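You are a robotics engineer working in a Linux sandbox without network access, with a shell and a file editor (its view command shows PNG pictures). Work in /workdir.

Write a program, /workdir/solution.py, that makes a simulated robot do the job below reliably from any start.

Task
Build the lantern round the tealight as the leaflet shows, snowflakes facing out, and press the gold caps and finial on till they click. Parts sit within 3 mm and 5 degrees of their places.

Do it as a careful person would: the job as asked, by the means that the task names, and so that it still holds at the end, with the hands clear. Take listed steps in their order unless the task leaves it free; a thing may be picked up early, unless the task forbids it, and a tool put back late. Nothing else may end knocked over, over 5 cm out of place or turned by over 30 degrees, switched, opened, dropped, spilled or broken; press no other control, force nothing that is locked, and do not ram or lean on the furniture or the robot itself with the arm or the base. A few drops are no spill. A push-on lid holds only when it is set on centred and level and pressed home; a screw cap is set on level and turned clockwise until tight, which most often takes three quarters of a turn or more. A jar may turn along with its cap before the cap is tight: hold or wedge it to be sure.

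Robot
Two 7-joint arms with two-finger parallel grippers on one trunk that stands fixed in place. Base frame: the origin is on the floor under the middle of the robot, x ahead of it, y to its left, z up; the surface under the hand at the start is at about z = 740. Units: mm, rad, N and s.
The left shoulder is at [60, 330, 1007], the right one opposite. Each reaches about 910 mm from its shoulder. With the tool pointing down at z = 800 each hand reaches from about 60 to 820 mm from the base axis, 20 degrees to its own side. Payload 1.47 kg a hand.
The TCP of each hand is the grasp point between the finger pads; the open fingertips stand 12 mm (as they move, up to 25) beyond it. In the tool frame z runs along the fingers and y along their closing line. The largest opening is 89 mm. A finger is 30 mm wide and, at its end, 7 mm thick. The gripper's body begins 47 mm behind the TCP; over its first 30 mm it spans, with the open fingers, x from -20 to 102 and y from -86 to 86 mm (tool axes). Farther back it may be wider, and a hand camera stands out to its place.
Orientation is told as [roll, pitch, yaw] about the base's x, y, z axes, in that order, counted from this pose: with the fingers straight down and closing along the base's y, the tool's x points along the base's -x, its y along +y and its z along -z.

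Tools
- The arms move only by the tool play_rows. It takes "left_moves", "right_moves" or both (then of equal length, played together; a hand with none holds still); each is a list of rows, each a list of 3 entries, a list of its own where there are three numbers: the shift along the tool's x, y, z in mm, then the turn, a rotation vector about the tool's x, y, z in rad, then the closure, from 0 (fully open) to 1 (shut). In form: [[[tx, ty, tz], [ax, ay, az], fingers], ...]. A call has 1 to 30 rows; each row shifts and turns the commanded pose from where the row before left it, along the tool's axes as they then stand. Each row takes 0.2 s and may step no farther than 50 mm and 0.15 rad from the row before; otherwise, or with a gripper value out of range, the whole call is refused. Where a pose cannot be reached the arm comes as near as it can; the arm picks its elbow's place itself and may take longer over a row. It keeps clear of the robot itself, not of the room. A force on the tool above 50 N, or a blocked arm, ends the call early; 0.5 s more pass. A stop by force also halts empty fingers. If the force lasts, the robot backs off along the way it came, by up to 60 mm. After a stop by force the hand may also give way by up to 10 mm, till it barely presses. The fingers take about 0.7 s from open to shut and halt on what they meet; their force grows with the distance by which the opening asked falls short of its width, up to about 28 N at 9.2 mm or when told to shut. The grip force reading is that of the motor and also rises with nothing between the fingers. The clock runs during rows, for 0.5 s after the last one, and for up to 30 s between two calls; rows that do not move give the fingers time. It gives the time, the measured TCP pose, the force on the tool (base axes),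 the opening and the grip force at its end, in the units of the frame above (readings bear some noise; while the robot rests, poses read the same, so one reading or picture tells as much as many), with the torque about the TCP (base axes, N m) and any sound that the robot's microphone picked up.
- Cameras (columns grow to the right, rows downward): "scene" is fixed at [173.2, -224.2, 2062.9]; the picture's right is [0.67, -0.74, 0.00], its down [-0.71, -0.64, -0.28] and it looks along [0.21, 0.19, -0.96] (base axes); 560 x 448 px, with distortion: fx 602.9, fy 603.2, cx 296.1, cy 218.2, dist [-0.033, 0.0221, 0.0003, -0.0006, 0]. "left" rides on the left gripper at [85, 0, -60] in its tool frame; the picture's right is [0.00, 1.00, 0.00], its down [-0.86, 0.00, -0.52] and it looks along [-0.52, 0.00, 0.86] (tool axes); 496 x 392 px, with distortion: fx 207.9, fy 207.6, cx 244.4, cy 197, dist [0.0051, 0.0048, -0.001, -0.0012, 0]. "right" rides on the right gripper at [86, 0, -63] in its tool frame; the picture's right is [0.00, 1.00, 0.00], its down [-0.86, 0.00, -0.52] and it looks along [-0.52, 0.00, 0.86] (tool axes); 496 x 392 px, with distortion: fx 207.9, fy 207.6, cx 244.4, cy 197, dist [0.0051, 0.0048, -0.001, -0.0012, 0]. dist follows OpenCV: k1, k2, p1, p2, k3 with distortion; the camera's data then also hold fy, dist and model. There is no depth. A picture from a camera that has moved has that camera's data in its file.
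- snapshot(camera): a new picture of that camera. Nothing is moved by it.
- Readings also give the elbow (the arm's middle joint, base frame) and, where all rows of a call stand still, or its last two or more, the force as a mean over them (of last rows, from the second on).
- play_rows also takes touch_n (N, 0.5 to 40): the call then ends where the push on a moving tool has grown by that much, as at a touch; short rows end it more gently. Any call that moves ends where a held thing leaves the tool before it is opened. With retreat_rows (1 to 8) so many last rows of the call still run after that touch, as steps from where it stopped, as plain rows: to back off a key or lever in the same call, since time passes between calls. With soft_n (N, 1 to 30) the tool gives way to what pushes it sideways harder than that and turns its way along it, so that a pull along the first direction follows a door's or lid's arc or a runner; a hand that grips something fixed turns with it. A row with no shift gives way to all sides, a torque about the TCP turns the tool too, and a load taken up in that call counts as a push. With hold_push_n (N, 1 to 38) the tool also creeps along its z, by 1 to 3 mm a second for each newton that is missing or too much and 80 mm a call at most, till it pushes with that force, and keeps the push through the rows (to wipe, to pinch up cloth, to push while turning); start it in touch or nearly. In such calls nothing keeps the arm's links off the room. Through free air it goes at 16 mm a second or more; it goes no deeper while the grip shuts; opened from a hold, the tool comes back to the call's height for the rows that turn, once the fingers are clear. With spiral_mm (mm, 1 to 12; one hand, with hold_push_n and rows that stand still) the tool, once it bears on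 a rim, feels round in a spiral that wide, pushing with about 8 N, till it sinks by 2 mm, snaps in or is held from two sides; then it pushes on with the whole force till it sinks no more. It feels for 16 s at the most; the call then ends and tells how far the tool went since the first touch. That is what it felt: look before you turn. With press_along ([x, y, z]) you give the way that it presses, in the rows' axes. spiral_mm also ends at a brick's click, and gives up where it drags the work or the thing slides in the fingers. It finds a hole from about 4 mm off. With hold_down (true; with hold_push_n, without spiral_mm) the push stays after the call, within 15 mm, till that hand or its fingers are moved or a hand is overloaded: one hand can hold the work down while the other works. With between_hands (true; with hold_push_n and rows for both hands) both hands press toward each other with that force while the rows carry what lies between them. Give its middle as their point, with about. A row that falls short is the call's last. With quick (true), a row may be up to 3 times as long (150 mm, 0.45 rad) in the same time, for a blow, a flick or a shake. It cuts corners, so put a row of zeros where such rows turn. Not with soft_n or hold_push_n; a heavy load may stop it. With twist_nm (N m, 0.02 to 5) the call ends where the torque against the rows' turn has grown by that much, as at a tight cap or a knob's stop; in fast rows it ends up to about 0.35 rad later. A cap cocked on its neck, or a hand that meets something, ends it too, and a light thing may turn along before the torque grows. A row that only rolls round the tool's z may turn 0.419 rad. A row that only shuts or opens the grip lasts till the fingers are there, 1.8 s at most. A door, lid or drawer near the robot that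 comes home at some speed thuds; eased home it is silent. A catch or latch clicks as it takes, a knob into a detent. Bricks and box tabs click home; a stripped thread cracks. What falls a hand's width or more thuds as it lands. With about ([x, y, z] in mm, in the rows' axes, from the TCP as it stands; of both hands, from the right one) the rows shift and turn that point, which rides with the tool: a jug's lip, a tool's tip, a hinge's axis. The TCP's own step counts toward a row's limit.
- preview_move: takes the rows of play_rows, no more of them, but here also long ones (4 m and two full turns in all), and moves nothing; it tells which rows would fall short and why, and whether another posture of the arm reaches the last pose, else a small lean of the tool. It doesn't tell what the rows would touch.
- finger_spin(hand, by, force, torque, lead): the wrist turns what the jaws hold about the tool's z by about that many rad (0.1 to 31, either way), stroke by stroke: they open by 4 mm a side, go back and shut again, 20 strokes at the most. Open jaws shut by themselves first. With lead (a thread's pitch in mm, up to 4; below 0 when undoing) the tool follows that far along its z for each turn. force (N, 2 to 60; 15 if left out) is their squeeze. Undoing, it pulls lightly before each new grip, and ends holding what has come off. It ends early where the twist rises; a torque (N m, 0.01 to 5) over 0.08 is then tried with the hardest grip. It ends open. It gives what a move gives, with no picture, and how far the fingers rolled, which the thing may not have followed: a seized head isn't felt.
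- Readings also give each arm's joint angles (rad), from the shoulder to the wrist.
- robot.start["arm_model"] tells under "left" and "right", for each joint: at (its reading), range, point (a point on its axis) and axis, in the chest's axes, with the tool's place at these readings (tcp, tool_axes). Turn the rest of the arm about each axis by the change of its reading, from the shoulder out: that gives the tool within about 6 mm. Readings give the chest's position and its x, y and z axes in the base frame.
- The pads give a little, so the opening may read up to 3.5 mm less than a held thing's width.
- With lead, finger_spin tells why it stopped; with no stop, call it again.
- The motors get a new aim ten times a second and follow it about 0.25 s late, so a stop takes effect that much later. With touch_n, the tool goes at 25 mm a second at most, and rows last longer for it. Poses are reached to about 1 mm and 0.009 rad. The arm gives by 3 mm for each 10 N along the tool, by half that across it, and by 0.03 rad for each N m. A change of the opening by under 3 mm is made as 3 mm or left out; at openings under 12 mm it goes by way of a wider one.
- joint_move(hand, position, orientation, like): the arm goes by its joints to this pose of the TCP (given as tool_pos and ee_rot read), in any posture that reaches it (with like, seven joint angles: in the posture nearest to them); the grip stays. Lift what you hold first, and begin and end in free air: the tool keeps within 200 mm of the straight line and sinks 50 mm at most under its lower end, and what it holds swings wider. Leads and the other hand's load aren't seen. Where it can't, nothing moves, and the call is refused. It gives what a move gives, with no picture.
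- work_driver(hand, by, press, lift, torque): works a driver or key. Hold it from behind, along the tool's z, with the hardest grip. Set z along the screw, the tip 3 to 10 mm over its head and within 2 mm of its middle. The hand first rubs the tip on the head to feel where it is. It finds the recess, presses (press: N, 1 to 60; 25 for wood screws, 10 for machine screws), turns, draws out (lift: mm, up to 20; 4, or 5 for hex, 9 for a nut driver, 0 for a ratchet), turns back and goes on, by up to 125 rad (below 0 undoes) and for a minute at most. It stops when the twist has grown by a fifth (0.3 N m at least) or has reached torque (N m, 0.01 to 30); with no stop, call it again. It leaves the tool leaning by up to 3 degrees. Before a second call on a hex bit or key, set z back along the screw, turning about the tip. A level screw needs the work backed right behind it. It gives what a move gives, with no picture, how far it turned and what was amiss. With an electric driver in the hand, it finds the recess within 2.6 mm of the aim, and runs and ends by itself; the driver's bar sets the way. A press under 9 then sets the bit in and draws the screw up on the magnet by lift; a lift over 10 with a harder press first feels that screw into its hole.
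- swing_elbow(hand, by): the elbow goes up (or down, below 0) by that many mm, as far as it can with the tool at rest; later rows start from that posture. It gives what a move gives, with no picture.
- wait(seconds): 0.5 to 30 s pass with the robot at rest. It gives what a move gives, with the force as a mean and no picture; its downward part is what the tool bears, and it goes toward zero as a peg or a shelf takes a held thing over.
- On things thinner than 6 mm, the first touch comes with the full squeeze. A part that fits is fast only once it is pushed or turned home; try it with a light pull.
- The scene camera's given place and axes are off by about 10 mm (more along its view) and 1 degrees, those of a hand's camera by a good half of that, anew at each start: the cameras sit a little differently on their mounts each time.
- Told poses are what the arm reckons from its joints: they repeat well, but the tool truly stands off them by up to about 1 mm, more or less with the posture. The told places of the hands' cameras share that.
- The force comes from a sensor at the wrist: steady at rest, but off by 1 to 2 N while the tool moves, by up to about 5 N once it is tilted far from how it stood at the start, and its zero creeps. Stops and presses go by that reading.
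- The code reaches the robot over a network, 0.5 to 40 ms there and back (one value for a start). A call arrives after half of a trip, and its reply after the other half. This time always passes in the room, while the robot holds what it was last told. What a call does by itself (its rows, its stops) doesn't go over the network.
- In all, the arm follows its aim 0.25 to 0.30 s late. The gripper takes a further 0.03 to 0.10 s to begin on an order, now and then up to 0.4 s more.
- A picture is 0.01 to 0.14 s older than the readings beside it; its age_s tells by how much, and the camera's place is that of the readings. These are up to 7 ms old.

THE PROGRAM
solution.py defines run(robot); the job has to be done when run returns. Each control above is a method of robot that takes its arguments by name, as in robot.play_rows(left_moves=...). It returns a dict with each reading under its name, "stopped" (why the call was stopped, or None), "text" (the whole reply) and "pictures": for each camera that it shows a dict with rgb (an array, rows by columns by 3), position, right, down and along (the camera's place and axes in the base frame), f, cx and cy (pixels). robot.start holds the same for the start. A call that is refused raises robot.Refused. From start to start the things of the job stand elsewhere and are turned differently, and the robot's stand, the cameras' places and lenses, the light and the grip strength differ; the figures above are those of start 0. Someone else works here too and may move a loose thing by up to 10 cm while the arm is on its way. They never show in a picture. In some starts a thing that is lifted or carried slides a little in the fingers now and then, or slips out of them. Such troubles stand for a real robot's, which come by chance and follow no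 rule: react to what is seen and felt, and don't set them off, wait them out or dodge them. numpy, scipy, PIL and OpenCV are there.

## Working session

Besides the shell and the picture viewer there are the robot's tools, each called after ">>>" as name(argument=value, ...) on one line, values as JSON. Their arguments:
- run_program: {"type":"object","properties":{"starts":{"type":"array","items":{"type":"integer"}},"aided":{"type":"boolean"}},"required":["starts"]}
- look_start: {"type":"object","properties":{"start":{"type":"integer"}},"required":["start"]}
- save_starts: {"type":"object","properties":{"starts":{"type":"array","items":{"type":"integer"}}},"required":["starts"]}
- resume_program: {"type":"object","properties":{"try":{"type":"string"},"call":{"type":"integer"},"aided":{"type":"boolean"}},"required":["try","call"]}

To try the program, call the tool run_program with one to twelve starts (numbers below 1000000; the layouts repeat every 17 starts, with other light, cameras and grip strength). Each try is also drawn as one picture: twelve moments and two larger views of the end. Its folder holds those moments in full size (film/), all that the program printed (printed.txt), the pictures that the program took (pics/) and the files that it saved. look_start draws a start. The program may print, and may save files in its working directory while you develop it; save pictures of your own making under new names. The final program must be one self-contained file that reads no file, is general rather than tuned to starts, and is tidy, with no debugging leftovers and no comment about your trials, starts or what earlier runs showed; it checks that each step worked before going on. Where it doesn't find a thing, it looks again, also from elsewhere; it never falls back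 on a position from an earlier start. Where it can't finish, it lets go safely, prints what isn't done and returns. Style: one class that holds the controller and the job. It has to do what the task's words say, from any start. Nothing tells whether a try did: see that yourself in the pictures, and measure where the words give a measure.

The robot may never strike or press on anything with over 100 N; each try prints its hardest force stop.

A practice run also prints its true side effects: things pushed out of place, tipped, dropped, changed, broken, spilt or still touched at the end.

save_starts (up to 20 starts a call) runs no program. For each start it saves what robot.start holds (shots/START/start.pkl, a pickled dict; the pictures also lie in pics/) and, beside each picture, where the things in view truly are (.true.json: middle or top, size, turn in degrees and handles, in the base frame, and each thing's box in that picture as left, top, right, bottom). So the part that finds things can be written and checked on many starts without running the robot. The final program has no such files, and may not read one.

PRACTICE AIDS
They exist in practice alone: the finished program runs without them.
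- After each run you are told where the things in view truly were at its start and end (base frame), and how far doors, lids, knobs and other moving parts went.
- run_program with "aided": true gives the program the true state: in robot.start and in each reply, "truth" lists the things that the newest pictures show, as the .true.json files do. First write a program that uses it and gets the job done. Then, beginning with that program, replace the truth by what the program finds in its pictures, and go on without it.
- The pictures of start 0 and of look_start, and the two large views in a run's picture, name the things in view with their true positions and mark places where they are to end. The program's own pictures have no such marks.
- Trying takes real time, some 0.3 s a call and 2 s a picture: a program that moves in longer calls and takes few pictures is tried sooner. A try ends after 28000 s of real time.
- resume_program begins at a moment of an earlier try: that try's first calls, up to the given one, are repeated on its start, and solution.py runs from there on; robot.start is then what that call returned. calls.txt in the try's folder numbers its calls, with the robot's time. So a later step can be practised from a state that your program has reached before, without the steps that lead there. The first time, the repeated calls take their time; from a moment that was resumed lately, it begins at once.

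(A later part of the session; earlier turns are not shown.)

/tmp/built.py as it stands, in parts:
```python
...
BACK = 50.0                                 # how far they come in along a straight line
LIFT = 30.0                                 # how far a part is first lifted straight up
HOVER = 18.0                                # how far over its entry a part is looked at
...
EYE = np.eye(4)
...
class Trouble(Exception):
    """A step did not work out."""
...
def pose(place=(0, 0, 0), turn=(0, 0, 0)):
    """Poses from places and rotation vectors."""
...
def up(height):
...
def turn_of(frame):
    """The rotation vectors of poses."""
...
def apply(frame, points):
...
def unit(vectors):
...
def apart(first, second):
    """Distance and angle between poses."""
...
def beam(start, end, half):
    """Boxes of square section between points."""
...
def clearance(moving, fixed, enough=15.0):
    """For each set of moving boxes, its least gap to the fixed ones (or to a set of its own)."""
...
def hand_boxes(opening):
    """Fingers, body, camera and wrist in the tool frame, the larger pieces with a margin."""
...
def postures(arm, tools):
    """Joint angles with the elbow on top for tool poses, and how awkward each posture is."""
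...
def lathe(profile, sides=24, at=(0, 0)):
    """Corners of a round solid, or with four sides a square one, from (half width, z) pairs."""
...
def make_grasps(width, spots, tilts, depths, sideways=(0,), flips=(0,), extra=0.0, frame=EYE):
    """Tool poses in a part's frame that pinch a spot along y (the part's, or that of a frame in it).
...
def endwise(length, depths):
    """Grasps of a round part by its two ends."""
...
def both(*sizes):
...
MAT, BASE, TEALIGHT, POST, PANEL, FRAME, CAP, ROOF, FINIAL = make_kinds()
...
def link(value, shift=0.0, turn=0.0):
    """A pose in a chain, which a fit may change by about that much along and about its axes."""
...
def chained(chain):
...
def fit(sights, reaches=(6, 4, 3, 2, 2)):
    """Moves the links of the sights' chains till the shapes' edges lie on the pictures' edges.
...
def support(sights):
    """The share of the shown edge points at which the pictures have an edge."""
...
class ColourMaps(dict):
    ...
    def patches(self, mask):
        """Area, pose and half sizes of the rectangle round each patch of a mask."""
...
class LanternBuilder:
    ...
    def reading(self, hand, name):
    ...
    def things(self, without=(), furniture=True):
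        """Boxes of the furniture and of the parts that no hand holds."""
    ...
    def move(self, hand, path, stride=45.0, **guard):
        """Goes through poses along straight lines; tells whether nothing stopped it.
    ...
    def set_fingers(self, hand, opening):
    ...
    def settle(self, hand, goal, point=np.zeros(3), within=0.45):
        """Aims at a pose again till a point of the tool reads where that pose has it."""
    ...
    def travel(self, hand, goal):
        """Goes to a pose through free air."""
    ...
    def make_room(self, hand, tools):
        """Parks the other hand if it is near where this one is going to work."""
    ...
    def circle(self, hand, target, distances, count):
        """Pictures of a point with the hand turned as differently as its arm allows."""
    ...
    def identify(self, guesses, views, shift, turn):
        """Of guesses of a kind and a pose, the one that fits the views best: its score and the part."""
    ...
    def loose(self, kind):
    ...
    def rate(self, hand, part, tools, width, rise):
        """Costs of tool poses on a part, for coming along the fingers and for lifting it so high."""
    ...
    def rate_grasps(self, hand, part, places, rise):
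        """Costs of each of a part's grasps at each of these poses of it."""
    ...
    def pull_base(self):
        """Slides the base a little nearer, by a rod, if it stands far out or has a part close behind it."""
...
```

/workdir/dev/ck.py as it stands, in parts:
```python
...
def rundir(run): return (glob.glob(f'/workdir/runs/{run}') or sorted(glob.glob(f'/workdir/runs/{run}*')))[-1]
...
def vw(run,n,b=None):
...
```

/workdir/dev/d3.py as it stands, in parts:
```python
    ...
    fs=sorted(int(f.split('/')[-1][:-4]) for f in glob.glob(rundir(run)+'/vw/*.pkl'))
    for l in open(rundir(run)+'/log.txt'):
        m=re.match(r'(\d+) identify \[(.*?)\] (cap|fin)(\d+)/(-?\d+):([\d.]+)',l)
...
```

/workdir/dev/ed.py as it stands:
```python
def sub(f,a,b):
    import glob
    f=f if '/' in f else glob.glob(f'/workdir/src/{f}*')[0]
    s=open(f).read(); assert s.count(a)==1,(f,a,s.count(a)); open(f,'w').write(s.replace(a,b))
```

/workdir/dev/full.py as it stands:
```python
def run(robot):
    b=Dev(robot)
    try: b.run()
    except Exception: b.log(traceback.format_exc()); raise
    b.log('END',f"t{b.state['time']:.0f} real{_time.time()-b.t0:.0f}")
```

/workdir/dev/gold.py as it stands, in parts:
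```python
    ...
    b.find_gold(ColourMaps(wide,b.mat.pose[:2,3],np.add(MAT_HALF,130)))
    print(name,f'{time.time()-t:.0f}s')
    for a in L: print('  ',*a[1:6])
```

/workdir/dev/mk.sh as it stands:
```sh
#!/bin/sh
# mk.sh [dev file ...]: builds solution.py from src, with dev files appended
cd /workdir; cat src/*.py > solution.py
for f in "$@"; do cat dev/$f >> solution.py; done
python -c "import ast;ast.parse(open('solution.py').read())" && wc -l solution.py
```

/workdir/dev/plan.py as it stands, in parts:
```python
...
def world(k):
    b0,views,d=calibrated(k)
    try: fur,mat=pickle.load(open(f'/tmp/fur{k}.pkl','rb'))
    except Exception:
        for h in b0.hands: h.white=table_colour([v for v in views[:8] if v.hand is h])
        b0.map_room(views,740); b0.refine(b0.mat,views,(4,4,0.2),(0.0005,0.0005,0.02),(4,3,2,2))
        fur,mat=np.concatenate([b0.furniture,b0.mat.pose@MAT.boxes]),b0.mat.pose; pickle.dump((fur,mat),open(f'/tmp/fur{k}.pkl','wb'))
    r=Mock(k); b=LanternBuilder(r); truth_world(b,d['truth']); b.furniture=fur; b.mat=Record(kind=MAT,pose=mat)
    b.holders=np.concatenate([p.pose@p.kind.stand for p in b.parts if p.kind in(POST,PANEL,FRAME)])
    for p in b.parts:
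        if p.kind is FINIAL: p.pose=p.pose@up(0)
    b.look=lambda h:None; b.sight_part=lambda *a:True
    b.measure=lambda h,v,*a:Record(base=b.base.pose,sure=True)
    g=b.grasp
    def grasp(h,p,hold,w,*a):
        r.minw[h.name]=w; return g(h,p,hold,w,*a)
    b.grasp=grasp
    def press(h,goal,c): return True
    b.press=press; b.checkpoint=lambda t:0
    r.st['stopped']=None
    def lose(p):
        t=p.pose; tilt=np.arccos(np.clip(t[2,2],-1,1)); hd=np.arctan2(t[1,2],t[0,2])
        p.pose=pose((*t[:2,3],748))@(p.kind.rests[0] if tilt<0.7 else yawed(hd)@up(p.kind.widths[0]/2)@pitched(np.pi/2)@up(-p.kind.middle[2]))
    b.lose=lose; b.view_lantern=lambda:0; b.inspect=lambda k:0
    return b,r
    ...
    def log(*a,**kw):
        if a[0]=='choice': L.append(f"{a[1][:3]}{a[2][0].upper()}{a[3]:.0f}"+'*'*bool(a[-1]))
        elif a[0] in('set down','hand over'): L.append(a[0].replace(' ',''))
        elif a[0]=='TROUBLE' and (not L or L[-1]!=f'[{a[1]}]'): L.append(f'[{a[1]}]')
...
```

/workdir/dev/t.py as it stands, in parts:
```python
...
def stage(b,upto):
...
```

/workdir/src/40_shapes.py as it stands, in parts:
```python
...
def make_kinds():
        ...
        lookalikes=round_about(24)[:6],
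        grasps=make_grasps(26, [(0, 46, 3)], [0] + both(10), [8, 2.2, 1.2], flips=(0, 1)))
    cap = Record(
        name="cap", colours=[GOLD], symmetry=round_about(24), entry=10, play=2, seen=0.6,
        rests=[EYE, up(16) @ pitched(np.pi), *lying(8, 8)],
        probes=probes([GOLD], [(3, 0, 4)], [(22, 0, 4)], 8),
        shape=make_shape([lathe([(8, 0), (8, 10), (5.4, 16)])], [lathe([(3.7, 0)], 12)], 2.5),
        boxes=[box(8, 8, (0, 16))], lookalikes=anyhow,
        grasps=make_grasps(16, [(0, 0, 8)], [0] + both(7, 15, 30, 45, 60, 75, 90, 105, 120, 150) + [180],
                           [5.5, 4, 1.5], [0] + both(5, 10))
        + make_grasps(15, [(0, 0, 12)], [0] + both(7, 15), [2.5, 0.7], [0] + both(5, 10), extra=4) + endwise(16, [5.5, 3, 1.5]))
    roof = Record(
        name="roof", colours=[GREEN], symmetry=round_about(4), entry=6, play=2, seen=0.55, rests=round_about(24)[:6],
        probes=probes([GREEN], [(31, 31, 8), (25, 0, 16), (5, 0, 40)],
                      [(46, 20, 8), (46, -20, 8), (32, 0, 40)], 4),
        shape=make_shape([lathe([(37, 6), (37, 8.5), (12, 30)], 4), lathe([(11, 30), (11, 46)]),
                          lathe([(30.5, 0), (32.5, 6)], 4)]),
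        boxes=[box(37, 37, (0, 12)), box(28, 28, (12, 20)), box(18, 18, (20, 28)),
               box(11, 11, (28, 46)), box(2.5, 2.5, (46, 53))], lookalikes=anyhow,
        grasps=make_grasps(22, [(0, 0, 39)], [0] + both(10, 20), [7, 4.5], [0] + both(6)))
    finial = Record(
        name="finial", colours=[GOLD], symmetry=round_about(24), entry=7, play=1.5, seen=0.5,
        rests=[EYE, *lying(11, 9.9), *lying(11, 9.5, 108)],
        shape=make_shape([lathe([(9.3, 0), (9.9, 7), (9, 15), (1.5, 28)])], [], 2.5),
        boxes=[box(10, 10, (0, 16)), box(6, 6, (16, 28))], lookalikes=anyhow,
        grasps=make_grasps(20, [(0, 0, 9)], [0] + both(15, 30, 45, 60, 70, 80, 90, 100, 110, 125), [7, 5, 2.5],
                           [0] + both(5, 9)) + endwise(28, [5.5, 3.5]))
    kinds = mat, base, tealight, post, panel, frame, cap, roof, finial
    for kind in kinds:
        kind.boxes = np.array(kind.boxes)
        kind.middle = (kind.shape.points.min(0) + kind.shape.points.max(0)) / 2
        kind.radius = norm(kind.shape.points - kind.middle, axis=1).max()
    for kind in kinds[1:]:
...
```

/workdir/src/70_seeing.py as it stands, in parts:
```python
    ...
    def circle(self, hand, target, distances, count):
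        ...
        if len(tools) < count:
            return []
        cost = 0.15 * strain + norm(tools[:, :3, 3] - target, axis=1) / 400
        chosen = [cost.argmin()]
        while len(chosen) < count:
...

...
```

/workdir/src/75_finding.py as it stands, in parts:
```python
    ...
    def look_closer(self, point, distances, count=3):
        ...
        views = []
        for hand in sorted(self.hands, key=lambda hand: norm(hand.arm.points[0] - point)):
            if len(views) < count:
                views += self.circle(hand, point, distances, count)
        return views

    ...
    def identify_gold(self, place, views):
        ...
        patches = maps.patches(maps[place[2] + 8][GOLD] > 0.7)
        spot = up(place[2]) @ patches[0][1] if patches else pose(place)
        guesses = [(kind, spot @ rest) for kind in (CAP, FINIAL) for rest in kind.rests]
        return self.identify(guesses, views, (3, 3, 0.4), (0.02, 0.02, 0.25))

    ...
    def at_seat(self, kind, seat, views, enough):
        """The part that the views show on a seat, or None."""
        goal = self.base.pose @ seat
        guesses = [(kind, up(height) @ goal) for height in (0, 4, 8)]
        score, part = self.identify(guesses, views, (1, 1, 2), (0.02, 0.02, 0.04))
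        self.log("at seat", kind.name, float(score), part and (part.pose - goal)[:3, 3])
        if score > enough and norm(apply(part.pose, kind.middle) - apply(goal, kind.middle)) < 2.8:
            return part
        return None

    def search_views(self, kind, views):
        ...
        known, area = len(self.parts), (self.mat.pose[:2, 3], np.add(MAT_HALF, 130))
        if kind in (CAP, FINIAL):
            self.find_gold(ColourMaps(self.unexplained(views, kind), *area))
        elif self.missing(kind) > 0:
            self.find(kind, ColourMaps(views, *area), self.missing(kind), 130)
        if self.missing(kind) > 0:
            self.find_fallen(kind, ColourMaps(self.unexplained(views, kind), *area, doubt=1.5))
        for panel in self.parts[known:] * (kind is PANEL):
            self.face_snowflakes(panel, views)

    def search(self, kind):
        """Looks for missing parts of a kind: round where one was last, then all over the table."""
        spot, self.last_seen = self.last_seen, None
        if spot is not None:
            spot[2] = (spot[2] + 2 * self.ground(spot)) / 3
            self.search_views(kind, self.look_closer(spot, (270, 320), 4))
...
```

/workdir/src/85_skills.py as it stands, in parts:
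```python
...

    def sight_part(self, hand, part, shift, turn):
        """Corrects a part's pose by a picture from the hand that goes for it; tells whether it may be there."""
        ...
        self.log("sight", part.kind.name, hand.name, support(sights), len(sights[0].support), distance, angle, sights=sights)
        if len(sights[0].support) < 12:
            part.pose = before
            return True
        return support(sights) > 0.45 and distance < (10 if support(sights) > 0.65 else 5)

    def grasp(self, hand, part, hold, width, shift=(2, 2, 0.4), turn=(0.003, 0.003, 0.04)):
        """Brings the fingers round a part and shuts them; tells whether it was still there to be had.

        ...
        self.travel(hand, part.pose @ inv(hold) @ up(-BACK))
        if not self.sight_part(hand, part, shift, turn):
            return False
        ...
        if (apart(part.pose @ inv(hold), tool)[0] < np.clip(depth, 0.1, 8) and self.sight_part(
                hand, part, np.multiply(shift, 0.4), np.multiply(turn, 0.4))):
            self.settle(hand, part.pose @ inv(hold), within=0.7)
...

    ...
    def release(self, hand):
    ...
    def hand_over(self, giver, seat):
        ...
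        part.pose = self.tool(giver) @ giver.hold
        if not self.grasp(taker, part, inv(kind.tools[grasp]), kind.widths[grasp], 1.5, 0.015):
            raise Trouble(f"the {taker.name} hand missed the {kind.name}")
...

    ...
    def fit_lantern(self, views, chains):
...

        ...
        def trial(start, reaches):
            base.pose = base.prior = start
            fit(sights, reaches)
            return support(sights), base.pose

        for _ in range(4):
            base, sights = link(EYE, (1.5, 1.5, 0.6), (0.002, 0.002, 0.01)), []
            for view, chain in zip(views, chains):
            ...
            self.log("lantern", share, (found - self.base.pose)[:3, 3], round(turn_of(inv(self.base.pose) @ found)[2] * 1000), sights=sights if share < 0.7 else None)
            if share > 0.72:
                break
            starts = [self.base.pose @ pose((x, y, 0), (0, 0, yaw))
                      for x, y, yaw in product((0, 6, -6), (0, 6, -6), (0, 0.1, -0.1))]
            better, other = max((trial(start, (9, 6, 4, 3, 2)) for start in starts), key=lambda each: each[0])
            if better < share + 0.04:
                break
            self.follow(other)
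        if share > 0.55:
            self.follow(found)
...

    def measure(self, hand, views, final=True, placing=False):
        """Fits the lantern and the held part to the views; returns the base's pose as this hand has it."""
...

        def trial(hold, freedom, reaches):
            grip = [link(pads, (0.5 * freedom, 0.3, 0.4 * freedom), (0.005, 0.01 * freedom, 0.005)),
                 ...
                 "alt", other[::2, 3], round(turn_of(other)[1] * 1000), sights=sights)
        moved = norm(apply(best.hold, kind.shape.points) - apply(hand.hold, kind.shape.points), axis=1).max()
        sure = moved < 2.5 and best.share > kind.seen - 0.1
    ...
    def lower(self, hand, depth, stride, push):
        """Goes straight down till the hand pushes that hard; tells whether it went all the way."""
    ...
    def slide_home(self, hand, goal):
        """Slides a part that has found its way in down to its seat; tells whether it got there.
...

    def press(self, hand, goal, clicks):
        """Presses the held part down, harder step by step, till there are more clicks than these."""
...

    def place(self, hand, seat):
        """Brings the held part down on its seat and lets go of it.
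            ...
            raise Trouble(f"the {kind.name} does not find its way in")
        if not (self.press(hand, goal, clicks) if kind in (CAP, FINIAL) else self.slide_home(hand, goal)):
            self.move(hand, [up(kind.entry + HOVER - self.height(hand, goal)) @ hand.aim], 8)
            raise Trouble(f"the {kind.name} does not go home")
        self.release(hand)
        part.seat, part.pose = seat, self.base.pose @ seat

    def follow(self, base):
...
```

View /workdir/pics/a.png

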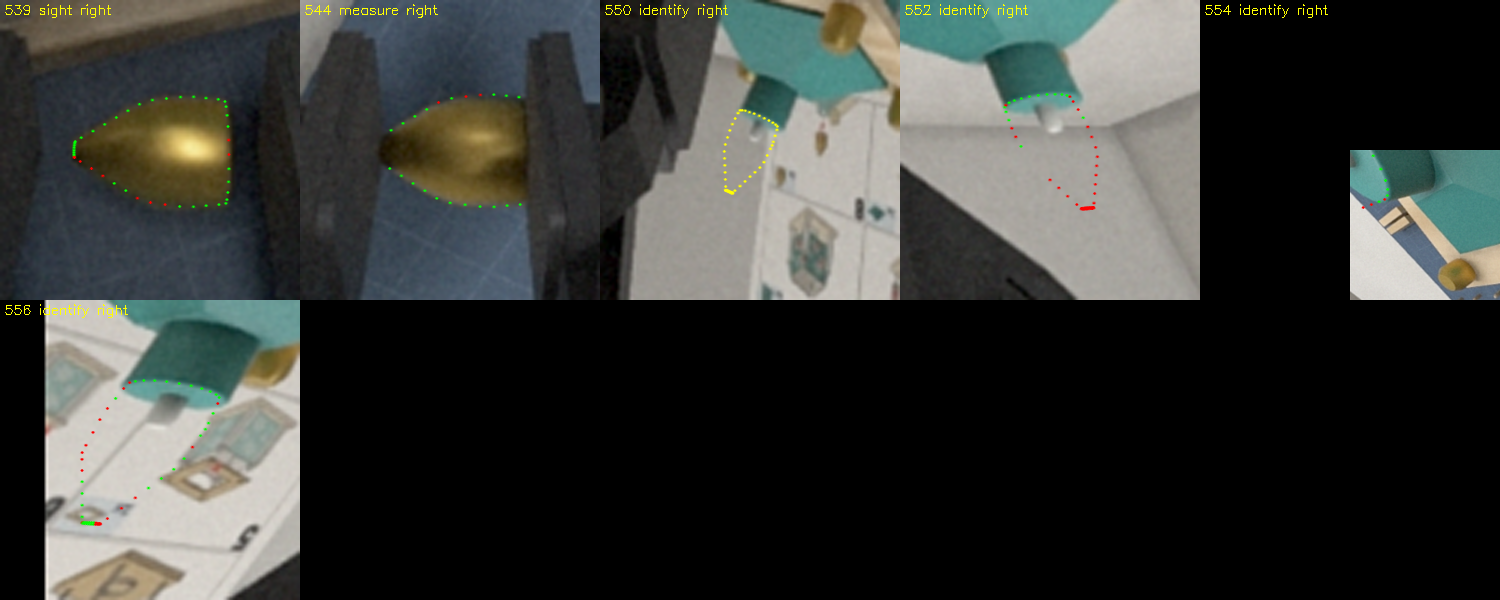

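```bash
cd /workdir/dev; cat > /tmp/e.py <<'E'
from ed import sub
# shapes
sub('40','lathe([(9.3, 0), (9.9, 7), (9, 15), (1.5, 28)])','lathe([(9.8, 0), (10.1, 9), (9.2, 15), (1.9, 28)])')
sub('40','''        grasps=make_grasps(16, [(0, 0, 8)], [0] + both(7, 15, 30, 45, 60, 75, 90, 105, 120, 150) + [180],
                           [5.5, 4, 1.5], [0] + both(5, 10))
        + make_grasps(15, [(0, 0, 12)], [0] + both(7, 15), [2.5, 0.7], [0] + both(5, 10), extra=4) + endwise(16, [5.5, 3, 1.5]))''',
'''        grasps=make_grasps(16, [(0, 0, 8)], [0] + both(7, 15), [5.5, 3.5, 1.5], [0] + both(3, 5, 7, 9, 11))
        + make_grasps(16, [(0, 0, 8)], both(30, 45, 60, 75, 90, 105, 120, 150) + [180], [5.5, 4, 1.5], [0] + both(5, 10))
        + make_grasps(16, [(0, 0, 10)], [0] + both(7), [1], [0] + both(5, 10), extra=8) + endwise(16, [5.5, 3, 1.5]),
        presses=make_grasps(0, [(0, 0, 16)], [0], [0]) + make_grasps(0, [(0, 0, 16)], [10, 20, 30], [0], [-11])
        + make_grasps(0, [(0, 0, 16)], [-10, -20, -30], [0], [11]))''')
sub('40','''[0] + both(5, 9)) + endwise(28, [5.5, 3.5]))''','''[0] + both(5, 9)) + endwise(28, [5.5, 3.5]),
        presses=make_grasps(0, [(0, 0, 28)], [0] + both(6, 12, 18, 25), [0]))''')
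# seeing
sub('70','''        cost = 0.15 * strain + norm(tools[:, :3, 3] - target, axis=1) / 400
''','''        eyes = (tools @ inv(hand.camera.pose))[:, :3, 3]
        lines = beam(eyes, target + 28 * unit(eyes - target), 4)
        hidden = clearance(lines[:, None], self.things(furniture=False), 1) < 0
        cost = 0.15 * strain + norm(tools[:, :3, 3] - target, axis=1) / 400 + 0.7 * hidden
''')
sub('75','''        for hand in sorted(self.hands, key=lambda hand: norm(hand.arm.points[0] - point)):
            if len(views) < count:
                views += self.circle(hand, point, distances, count)
''','''        for farther, hand in product((0, 50, 110), sorted(self.hands, key=lambda hand: norm(hand.arm.points[0] - point))):
            if len(views) < count:
                views += self.circle(hand, point, np.add(distances, farther), count)
''')
sub('75','''        spot = up(place[2]) @ patches[0][1] if patches else pose(place)
''','''        spot = pose((*(patches[0][1][:2, 3] if patches else place[:2]), place[2]), turn_of(self.mat.pose))
''')
sub('75','''        goal = self.base.pose @ seat
        guesses = [(kind, up(height) @ goal) for height in (0, 4, 8)]
        score, part = self.identify(guesses, views, (1, 1, 2), (0.02, 0.02, 0.04))
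        self.log("at seat", kind.name, float(score), part and (part.pose - goal)[:3, 3])
        if score > enough and norm(apply(part.pose, kind.middle) - apply(goal, kind.middle)) < 2.8:
            return part
        return None
''','''        goal = self.base.pose @ seat
        (score, part), *raised = [self.identify([(kind, up(height) @ goal)], views, (0.5, 0.5, 1), 0.008)
                                  for height in (0.5, 5, 10)]
        self.log("at seat", kind.name, float(score), part and (part.pose - goal)[:3, 3], [round(float(o), 2) for o, _ in raised])
        if score > max(enough, *(other - 0.1 for other, _ in raised)) and (part.pose - goal)[2, 3] < 3.2:
            return part
        return None
''')
# grasping
sub('85','''    def sight_part(self, hand, part, shift, turn):''','''    def sight_part(self, hand, part, shift, turn, enough):''')
sub('85','''        if len(sights[0].support) < 12:
            part.pose = before
            return True
        return support(sights) > 0.45 and distance < (10 if support(sights) > 0.65 else 5)
''','''        hidden, share = len(sights[0].support) < 12, support(sights)
        if hidden or share < 0.4:
            part.pose = before
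        return hidden or (share > enough and distance < (10 if share > 0.65 else 5))
''')
sub('85','''shift=(2, 2, 0.4), turn=(0.003, 0.003, 0.04)):''','''shift=(2, 2, 0.4), turn=(0.003, 0.003, 0.04), enough=0.45):''')
sub('85','''        if not self.sight_part(hand, part, shift, turn):''','''        if not self.sight_part(hand, part, shift, turn, enough):''')
sub('85','''hand, part, np.multiply(shift, 0.4), np.multiply(turn, 0.4))):''','''hand, part, np.multiply(shift, 0.4), np.multiply(turn, 0.4), enough / 2)):''')
sub('85','''kind.widths[grasp], 1.5, 0.015):''','''kind.widths[grasp], 1.5, 0.015, 0.25):''')
# lantern
sub('85','''            base.pose = base.prior = start
            fit(sights, reaches)
''','''            base.prior = start
            for each in sum(chains, [base]):
                each.pose = each.prior
            fit(sights, reaches)
''')
sub('85','''        for _ in range(4):
            base, sights = link(EYE''','''        for again in (True, True, True, False):
            base, sights = link(EYE''')
sub('85','''            if share > 0.72:
                break
''','''            if share > 0.68 or not again:
                break
''')
sub('85','''            if better < share + 0.04:
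                break
''','''            if better < share + 0.04:
                share, found = trial(found, (3, 2))
                break
''')
s=open('/workdir/src/85_skills.py').read()
a=s.index('        def trial(hold, freedom, reaches):'); b=s.index('        moved = norm(apply(best.hold')
s=s[:a]+'''        def trial(hold, shift, turn, reaches):
            grip = [link(pads, (shift, 0.3, shift), (0.005, turn, 0.005)), link(inv(pads) @ hold)]
            for sight in sights:
                sight.chain[1:] = grip
            fit(sights, reaches)
            slid, turned = apart(pads, chained(grip) @ inv(hand.hold) @ pads)
            doubt = 0.07 * np.tanh(slid / 2.5) + 0.1 * np.tanh(turned / 0.05)
            return Record(share=support(sights), merit=support(sights) - doubt, hold=chained(grip))

        trials = [trial(pads @ pose((x, 0, z), (0, turn, 0)) @ inv(pads) @ hand.hold, 1.8, 0.01 + abs(turn) / 3, (5, 3))
                  for x, z, turn in product([0] + both(4, 8), (0, 4, 8, 12, 17), [0] + both(0.08, 0.22))
                  if turn == 0 or abs(x) + z < 9]
        trials = [trial(each.hold, 0.7, 0.015, (3, 2, 2)) for each in sorted(trials, key=lambda each: -each.merit)[:3]]
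        best = max([trial(hand.hold, 0.5, 0.01, (5, 3, 2, 2))] + trials, key=lambda each: each.merit)
        change = inv(pads) @ best.hold @ inv(hand.hold) @ pads
        first = trial(hand.hold, 0.5, 0.01, (5, 3, 2, 2)).share; trial(best.hold, 0.005, 0.0001, (2,))
        self.log("measure", len(views), first, best.share, "SLID" * int(norm(change[:3, 3]) > 2.5), "grip", change[::2, 3], round(turn_of(change)[1] * 1000), sights=sights)
'''+s[b:]
a=s.index('    def press(self'); b=s.index('    def place(self')
s=s[:a]+'''    def press(self, hand, forces, clicks):
        """Presses straight down, harder step by step, till there are more clicks than these."""
        def push(force):
            self.move(hand, [hand.aim] * 5, hold_push_n=force, press_along=(-hand.aim[2, :3]).tolist())
            hand.aim = self.tool(hand)
            self.log("press", force, hand.aim[2, 3], self.reading(hand, "wrist_force"), self.state.get("heard"))

        for force in forces:
            if self.clicks == clicks:
                push(force)
        push(1.5)

    def press_home(self, part, clicks):
        """Presses a cap or the finial from above with shut fingertips, if it has not clicked yet."""
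        kind = part.kind
        tools = np.concatenate([part.pose @ kind.symmetry @ press.tool for press in kind.presses])
        cost = np.array([self.rate(hand, part, tools, 0, 12) for hand in self.hands])
        cost += 2 * np.repeat([press.cost for press in kind.presses], len(kind.symmetry))
        for _ in range(2):
            if self.clicks > clicks or not np.isfinite(cost.min()):
                return
            which, best = np.unravel_index(cost.argmin(), cost.shape)
            hand, tool = self.hands[which], tools[best]
            self.log("press home", hand.name, cost.min(), tool[:3, 2])
            cost[which, apart(tool, tools)[1] < 0.6] += 3
            self.set_fingers(hand, 0)
            self.make_room(hand, [tool])
            self.travel(hand, up(12) @ tool)
            self.settle(hand, up(12) @ tool)
            if not self.lower(hand, 16, 2, 3):
                self.press(hand, (15, 22, 29, 34, 38, 38), clicks)
            self.move(hand, [up(15) @ hand.aim], 5)

'''+s[b:]
open('/workdir/src/85_skills.py','w').write(s)
sub('85','''        if not (self.press(hand, goal, clicks) if kind in (CAP, FINIAL) else self.slide_home(hand, goal)):
            self.move(hand, [up(kind.entry + HOVER - self.height(hand, goal)) @ hand.aim], 8)
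            raise Trouble(f"the {kind.name} does not go home")
        self.release(hand)
        part.seat, part.pose = seat, self.base.pose @ seat
''','''        if kind in (CAP, FINIAL):
            self.press(hand, (8, 15), clicks)
        elif not self.slide_home(hand, goal):
            self.move(hand, [up(kind.entry + HOVER - self.height(hand, goal)) @ hand.aim], 8)
            raise Trouble(f"the {kind.name} does not go home")
        self.release(hand)
        if kind in (CAP, FINIAL) and self.clicks == clicks:
            part.pose = goal
            self.press_home(part, clicks)
            if self.clicks == clicks:
                self.lose(part)
                raise Trouble(f"the {kind.name} does not click")
        part.seat, part.pose = seat, self.base.pose @ seat
''')
sub('85',"        \"\"\"Presses a cap or the finial from above with shut fingertips, if it has not clicked yet.\"\"\"","        \"\"\"Presses a cap or the finial from above with shut fingertips, till there are more clicks than these.\"\"\"")
sub('/workdir/dev/plan.py',"    def press(h,goal,c): return True\n","    def press(h,forces,c): b.clicks+=len(forces)>2\n    low=b.lower; b.lower=lambda h,*a:low(h,*a) and h.part is not None\n")
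sub('/workdir/dev/plan.py',"        elif a[0] in('set down'","        elif a[0]=='press home': L.append(f'p{a[1][0].upper()}{np.degrees(np.arccos(-a[3][2])):.0f}')\n        elif a[0] in('set down'")
E
PYTHONPATH=. python /tmp/e.py; cat > meas.py <<'E'
# replays logged measure calls: meas.py RUN [calls]
from ck import *
import sys,warnings,time; warnings.simplefilter('ignore'); np.set_printoptions(precision=1)
run=sys.argv[1]; L=[l.split() for l in open(rundir(run)+'/log.txt')]
for w in L:
    if len(w)>2 and w[1]=='measure' and (len(sys.argv)==2 or w[0] in sys.argv[2:]):
        n=int(w[0]); b,v=vw(run,n); V=[vw(run,n-1,b)[1],v] if w[2]=='2' else [v]
        h=next(h for h in b.hands if h.part); placing=any(x[:2]==[w[0],'lantern'] for x in L); out=[]
        b.log=lambda *a,**k:out.append(' '.join(f'{x:.2f}' if isinstance(x,float) else str(x) for x in a)) if a[0]=='measure' else 0
        t=time.time(); s=b.measure(h,V,True,placing); print(n,h.part.kind.name,' '.join(w[2:w.index('alt')] if 'alt' in w else w[2:]),'=>',out[-1][8:],s.sure,f'{time.time()-t:.0f}s')
E
(python meas.py 023_start9 260 284 307 346 433 485 509 527 531 > /tmp/a.txt 2>&1; python meas.py 023_start17 215 >> /tmp/a.txt) & (python meas.py 023_start1 199 289 349 544 574 578; python meas.py 023_start8 370 388 392 497 565 569 ) > /tmp/b.txt 2>&1; wait; cat /tmp/a.txt /tmp/b.txt
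```

```text
260 panel 2 0.89 0.90 grip [-0.1 -0.4] 4 => 2 0.86 0.86  grip [-0.1 -0.8] 2 True 1s
284 panel 2 0.86 0.88 grip [-0.4 0.1] -2 => 2 0.86 0.88  grip [-0.5  0.2] -1 True 0s
307 panel 2 0.61 0.87 SLID grip [ 5. -0.8] 6 => 2 0.95 0.95  grip [-0.7 -0.4] 0 True 0s
346 panel 2 0.91 0.92 grip [ 1.7 -0.5] 14 => 2 0.94 0.95  grip [-0.6 -0.5] 4 True 0s
433 cap 1 0.62 0.73 SLID grip [-0.4 -1.4] -64 => 1 0.70 0.70  grip [-0.9 -0.6] -2 True 0s
485 cap 1 0.72 0.86 SLID grip [ 0.3 -1. ] -54 => 1 0.72 0.86  grip [ 0.3 -1. ] -53 True 0s
509 cap 1 0.79 0.80 grip [-0.7 -0.4] -2 => 1 0.79 0.79  grip [-0.6 -0.5] -2 True 0s
527 cap 1 0.70 0.82 SLID grip [-2. 0.9] -37 => 1 0.72 0.80 SLID grip [-3.  2.] -1 False 0s
531 cap 2 0.57 0.83 SLID grip [ 0.2 -1.6] -48 => 2 0.72 0.83  grip [ 0.2 -1.6] -48 True 0s
215 panel 2 0.61 0.89 SLID grip [ 0.1 17. ] 4 => 2 0.61 0.89 SLID grip [ 0.2 17.1] 4 False 0s
199 post 1 0.70 0.84 SLID grip [0.9 1.7] -3 => 1 0.70 0.85  grip [1.1 1.6] -4 True 0s
289 panel 2 0.39 0.88 SLID grip [-6.3 10. ] -6 => 2 0.40 0.88 SLID grip [-6.3 10. ] -6 False 0s
349 panel 2 0.58 0.75 SLID grip [-1.1 15.7] -1 => 2 0.57 0.75 SLID grip [-1.1 15.7] 0 False 0s
544 finial 1 0.46 0.81 SLID grip [ 3.7 -1.7] -260 => 1 0.58 0.68  grip [ 0.8 -1.1] -1 False 0s
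574 finial 1 0.44 0.77 SLID grip [2.1 3.1] -48 => 1 0.65 0.76  grip [0.1 1.2] -67 False 4s
578 finial 2 0.55 0.79 SLID grip [0.5 1.4] -58 => 2 0.76 0.76  grip [0.1 0.8] -3 True 0s
370 cap 1 0.84 0.82 grip [-0.4 -0.3] -5 => 1 0.84 0.84  grip [-0.3 -0.4] -5 True 0s
388 cap 1 0.34 0.84 SLID grip [-0.3 -3.2] 10 => 1 0.71 0.84 SLID grip [-1.5 -2.2] 4 False 0s
392 cap 2 0.50 0.80 SLID grip [-2.4 -1.6] -5 => 2 0.56 0.88 SLID grip [-2.3 -1.6] 2 False 0s
497 cap 1 0.78 0.80 grip [0. 0.] -3 => 1 0.78 0.80  grip [-0.1  0.1] -4 True 0s
565 cap 1 0.47 0.64 SLID grip [-0.5 -0.4] -7 => 1 0.47 0.69  grip [-0.8 -0.2] -2 False 2s
569 cap 2 0.67 0.72 grip [ 0.2 -0.1] 2 => 2 0.69 0.69  grip [ 0.2 -0.2] 2 True 0s
```

```bash
cd /workdir/dev; (timeout 560 python plan.py 0 1 8 13 16 2 > /tmp/a.txt 2>&1 &  timeout 560 python plan.py 9 11 10 6 15 > /tmp/b.txt 2>&1; wait); cat /tmp/a.txt /tmp/b.txt | sed 's/ tea.*cro/ cro/'
```

```text
0 croR2 capR4 pR0 capR4 pR0 capR10* pR0 capL36* ~ setdown capL9 pR0 rooR0 finR9 pL0 t543 cpu29
1 croR2 capR3 pR0 capR2 pRnan capR3 pR0 capR3 pR0 rooR1 finR37* setdown finR8 pR0 t592 cpu39
8 croR2 capL3 pL0 capR4 pR0 capR3 pR0 [no cap can be taken hold of] FAILED t436 cpu30
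13 croR2 capR3 pR10 capR3 pR0 capR3 pR0 capR3 pR0 rooR0 finR9 pR0 t495 cpu23
16 croR2 capL4 pL10 capR4 pR10 capR3 pL0 capR4 pR0 rooR1 finR8 pL6 t522 cpu23
2 croR2 capR3 pR0 capR3 pR0 capR4 pR0 capR11 pRnan rooR0 finR35* setdown finR8 pR0 t521 cpu26
9 croR2 capR4 pR10 capR3 pR0 capR3 pR0 capR9* pR0 rooR0 finR9 pR0 t562 cpu38
11 croR2 capR4 pR10 capR3 pR0 capR3 pR0 capL12* pR0 rooR0 finR35* setdown finR8 pR6 t589 cpu38
10 croR2 capL3 pL0 capL3 pR0 capR2 pR0 capR2 pR0 rooR0 finR10 pL0 t527 cpu25
6 croR2 capR2 pR0 capR3 pR0 capR3 pR0 capR35* setdown capL8 pR0 rooR0 finL8 pR0 t533 cpu26
15 croR2 capL3 pL0 capR3 pR0 capR3 pR0 capR13* pRnan rooR0 finR8 pR0 t516 cpu24
```

```bash
cd /workdir/dev; python - <<'E'
from ed import sub
sub('/workdir/dev/plan.py',"        if p.kind is FINIAL: p.pose=p.pose@up(0)\n","        if p.kind is CAP and p.pose[2,2]>0.99: p.pose=pose(p.pose[:3,3],turn_of(mat))\n")
E
cat > d1.py <<'E'
from t import *
b,r=world(8); b.log=lambda *a,**k:0; b.pull_base(); stage(b,CAP)
print('mat edge',apply(b.mat.pose,(170,0,0)),'leaflet',[apply(f,(-1,0,-1)) for f in b.furniture[3:4]], b.furniture[3][:3,1])
for p in b.loose(CAP):
  if p.pose[0,3]>740:
    print(p.pose[:3,3])
    for h in b.hands:
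        c=b.rate_grasps(h,p,p.pose@CAP.symmetry,LIFT)+CAP.costs[:,None]; print(h.name,np.isfinite(c).sum(),c.min())
    G_=make_grasps(16,[(0,0,8)],[0]+both(3,7,15,25),[5.5,3.5,1.5,0.5],np.arange(-12,12.1,1)); T=(p.pose@CAP.symmetry[:,None]@np.array([g.tool for g in G_])).reshape(-1,4,4)
    fixed=b.things([p]); g1=clearance(T[:,None]@hand_boxes(30),fixed,8); g2=clearance(T[:,None]@hand_boxes(19),fixed,8); g=np.minimum(g1,g2)
    ok=np.isfinite(postures(b.hands[1].arm,T[g>0])[1]); i=np.flatnonzero(g>0)[ok]; i=i[g[i].argsort()[::-1][:4]]
    for j in i:
        print(g[j].round(1),T[j][:3,3]-p.pose[:3,3],T[j][:3,2],T[j][:3,1],[np.argmin([clearance((T[j]@hand_boxes(30))[None],f[None],8)[0] for f in fixed])])
E
python d1.py
```

```text
mat edge [740.  -69.3 740.1] leaflet [array([760.1,  63.1, 741.5])] [-17.8 254.4   0. ]
[750. -89. 740.]
left 0 inf
right 0 inf
3.3 [-0.4  0.  34.8] [ 0.4  0.  -0.9] [ 0. -1.  0.] [np.int64(3)]
3.0 [-1.3  0.  34.4] [ 0.4  0.  -0.9] [ 0. -1.  0.] [np.int64(40)]
3.0 [-0.9  0.  33.5] [ 0.4  0.  -0.9] [ 0. -1.  0.] [np.int64(3)]
2.7 [ 0.5  0.  35.3] [ 0.4  0.  -0.9] [ 0. -1.  0.] [np.int64(3)]
[ 751. -299.  740.]
left 0 inf
right 52 2.435761212577403
7.5 [12.   0.  32.5] [-0. -0. -1.] [ 0. -1.  0.] [np.int64(5)]
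7.4 [10.7  0.  33.1] [ 0.1 -0.  -1. ] [ 0. -1.  0.] [np.int64(0)]
7.4 [ 8.9  0.  33.8] [ 0.1  0.  -1. ] [ 0. -1.  0.] [np.int64(0)]
7.3 [ 5.3  0.  34.8] [ 0.3  0.  -1. ] [ 0. -1.  0.] [np.int64(5)]
```

```bash
cd /workdir/dev; python - <<'E'
from ed import sub
sub('40','[0] + both(7, 15), [5.5, 3.5, 1.5], [0] + both(3, 5, 7, 9, 11))','[0] + both(7, 15, 23, 30), [5.5, 3.5, 1.5], [0] + both(3, 5, 7, 9, 11))')
sub('40','both(30, 45, 60, 75, 90, 105, 120, 150) + [180]','both(45, 60, 75, 90, 105, 120, 150) + [180]')
E
python d1.py | head -4; timeout 200 python plan.py 8 | sed 's/ tea.*cro/ cro/'; cp -r ../src ../bak/b; sh mk.sh devlib.py full.py
```

```text
mat edge [740.  -69.3 740.1] leaflet [array([760.1,  63.1, 741.5])] [-17.8 254.4   0. ]
[750. -89. 740.]
left 0 inf
right 0 inf
8 croR2 capL3 pL0 capR4 pR0 capR3 pR0 [no cap can be taken hold of] FAILED t436 cpu38
1974 solution.py
```

```bash
cd /workdir/dev; cat > d1.py <<'E'
from t import *
b,r=world(8); b.log=lambda *a,**k:0; b.pull_base(); stage(b,CAP); print(b.base.pose[:3,3])
p=[p for p in b.loose(CAP) if p.pose[0,3]>740][0]; h=b.hands[1]
T=(p.pose@CAP.symmetry@CAP.tools[:,None]).reshape(-1,4,4); fixed=b.things([p])
g=np.minimum(clearance(T[:,None]@hand_boxes(30),fixed,8),clearance(T[:,None]@hand_boxes(19),fixed,8))
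for j in np.flatnonzero(g>1.1):
    t=T[j]; L=np.array([t,t@up(-25),t@up(-50),up(30)@t]); c=clearance(L[:,None]@hand_boxes(30),fixed,8)
    print(g[j].round(1),t[:3,3]-p.pose[:3,3],t[:3,2],t[:3,0],c,postures(h.arm,L)[1],[int(np.argmin([clearance((L[2]@hand_boxes(30))[None],f[None],8)[0] for f in fixed]))])
E
python d1.py | head -20
```

```text
[572. -70. 748.]
1.2 [ 7.   0.  31.5] [-0. -0. -1.] [-1. -0.  0.] [1.2 6.  6.  6. ] [inf inf inf inf] [31]
1.2 [-1.9  0.  29.4] [ 0.5  0.  -0.9] [0.9 0.  0.5] [  1.5 -12.6 -12.9   2.1] [1.6 1.5 1.5 1.4] [31]
2.2 [-0.2  0.  30.4] [ 0.5  0.  -0.9] [0.9 0.  0.5] [  2.5 -10.9 -10.9   4.1] [1.5 1.5 1.5 1.4] [31]
2.4 [-1.2  0.  32.1] [ 0.5  0.  -0.9] [0.9 0.  0.5] [  2.4 -10.9 -10.9   4.1] [1.5 1.5 1.5 1.4] [31]
1.4 [-2.2  0.  33.8] [ 0.5  0.  -0.9] [0.9 0.  0.5] [  1.4 -10.9 -10.9   4.1] [1.5 1.5 1.5 1.4] [31]
2.0 [ 5.  0. 34.] [-0. -0. -1.] [-1. -0.  0.] [2. 4. 4. 4.] [inf inf inf inf] [31]
1.4 [-2.   0.  34.4] [-0.1 -0.  -1. ] [-1.  -0.   0.1] [1.4 7.  8.  3.7] [inf inf inf inf] [0]
1.6 [-2.  -0.5 34.4] [-0.1 -0.  -1. ] [-1.  -0.3  0.1] [1.8 3.4 8.  0.2] [inf inf inf inf] [0]
1.6 [-2.   0.5 34.4] [-0.1  0.  -1. ] [-1.   0.3  0.1] [1.8 3.4 8.  0.2] [inf inf inf inf] [0]
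```

```bash
cd /workdir/dev; python - <<'E'
from ed import sub
sub('40','''def probes(colours''','''def withdrawn(kind, tools, distance):
    """Tool poses that far out on the way to a part: straight above a small one, else back along the fingers."""
    return up(distance) @ tools if kind.radius < 30 else tools @ up(-distance)


def probes(colours''')
sub('80','''            moved = (up(lift) @ tools[live] @ up(-back))[:, None] @ boxes
            near[live] = np.minimum(near[live], clearance(moved, fixed, 8))
''','''            moved = up(lift) @ withdrawn(part.kind, tools, back)
            near[live] = np.minimum(near[live], clearance(moved[live, None] @ boxes, fixed, 8))
''')
sub('80','postures(hand.arm, up(lift) @ tools[live] @ up(-back))','postures(hand.arm, moved[live])')
sub('80','''        eyes = (tools @ up(-BACK) @ inv(hand.camera.pose))[:, :3, 3]''','''        eyes = (withdrawn(part.kind, tools, BACK) @ inv(hand.camera.pose))[:, :3, 3]''')
sub('85','''        self.travel(hand, part.pose @ inv(hold) @ up(-BACK))
''','''        self.travel(hand, withdrawn(part.kind, part.pose @ inv(hold), BACK))
''')
sub('85','''[tool @ up(8 - BACK), tool], 5, touch_n=5):
            hold = up(1.5 - (inv(tool) @ self.tool(hand))[2, 3]) @ hold
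''','''[withdrawn(part.kind, tool, BACK - 8), tool], 5, touch_n=5):
            hold = inv(withdrawn(part.kind, tool, apart(tool, self.tool(hand))[0] + 1.5)) @ part.pose
''')
sub('85','''        self.back_off(hand, width)
        return False

    def back_off(self, hand, width):''','''        self.back_off(hand, part.kind, width)
        return False

    def back_off(self, hand, kind, width):''')
sub('85','[raised @ up(-2), raised @ up(-BACK)]','[withdrawn(kind, raised, distance) for distance in (2, BACK)]')
sub('85','''        hand.part.pose, hand.part = self.tool(hand) @ hand.hold, None
        self.back_off(hand, hand.width)
''','''        part, hand.part = hand.part, None
        part.pose = self.tool(hand) @ hand.hold
        self.back_off(hand, part.kind, hand.width)
''')
sub('85','tools = [hover, home, home @ up(-BACK)]','tools = [hover, home, withdrawn(kind, home, BACK)]')
E
(timeout 560 python plan.py 8 0 1 2 14 6 > /tmp/a.txt 2>&1 &  timeout 560 python plan.py 9 11 10 15 3 > /tmp/b.txt 2>&1; wait); cat /tmp/a.txt /tmp/b.txt | sed 's/ pos.*cro/ cro/; s/ p[LR][0-9na]*//g'
```

```text
8 teaL6 croR2 capL3 capR4 capR3 capR10* rooR0 finL35* setdown finL8 t546 cpu35
0 teaL2 croR2 capR4 capR4 capL7 capL36* setdown capL8 rooR0 finR9 t541 cpu28
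1 teaR2 croR2 capR3 capR2 capR3 capR3 rooR1 finR37* setdown finR8 t591 cpu43
2 teaL6 croR2 capR3 capR3 capR4 capR11 rooR0 finR35* setdown finR8 t522 cpu31
14 teaL11* setdown teaL1 croL2 capL2 capL2 capL3 capL4 rooR1 finL38* setdown finL8 t550 cpu43
6 teaL2 croR2 capR2 capR3 capR3 capR35* setdown capL8 rooR0 finL8 t533 cpu37
9 teaR7 croR2 capR4 capR3 capR3 capR9 rooR0 finR8 t559 cpu43
11 teaR2 croR2 capR4 capR3 capR3 capL12 rooR0 finR35* setdown finR8 t588 cpu41
10 teaL2 croR2 capL3 capL3 capR2 capR2 rooR0 finR10 t526 cpu34
15 teaL2 croR2 capL3 capR3 capR3 capR13* rooR0 finR8 t514 cpu31
3 teaL1 croR2 capL3 capL3 capR4 capL5 rooR1 finR34* setdown finR7 t557 cpu42
```

```bash
cd /workdir; sh dev/mk.sh devlib.py full.py; cp -r src bak/c; cat > dev/rep.sh <<'E'
#!/bin/sh
# rep.sh RUN: troubles of each start of a run
for d in /workdir/runs/$1_*; do echo "== $(basename $d) $(tail -1 $d/printed.txt | cut -c1-100)"; grep -E "TROUBLE|SLID|short|back off|END|Error|press home|hand over|set down" $d/log.txt | cut -c1-${2:-70} | tr '\n' ';' | sed 's/TROUBLE/!/g'; echo; done
E
chmod +x dev/rep.sh
```

```text
1980 solution.py
```

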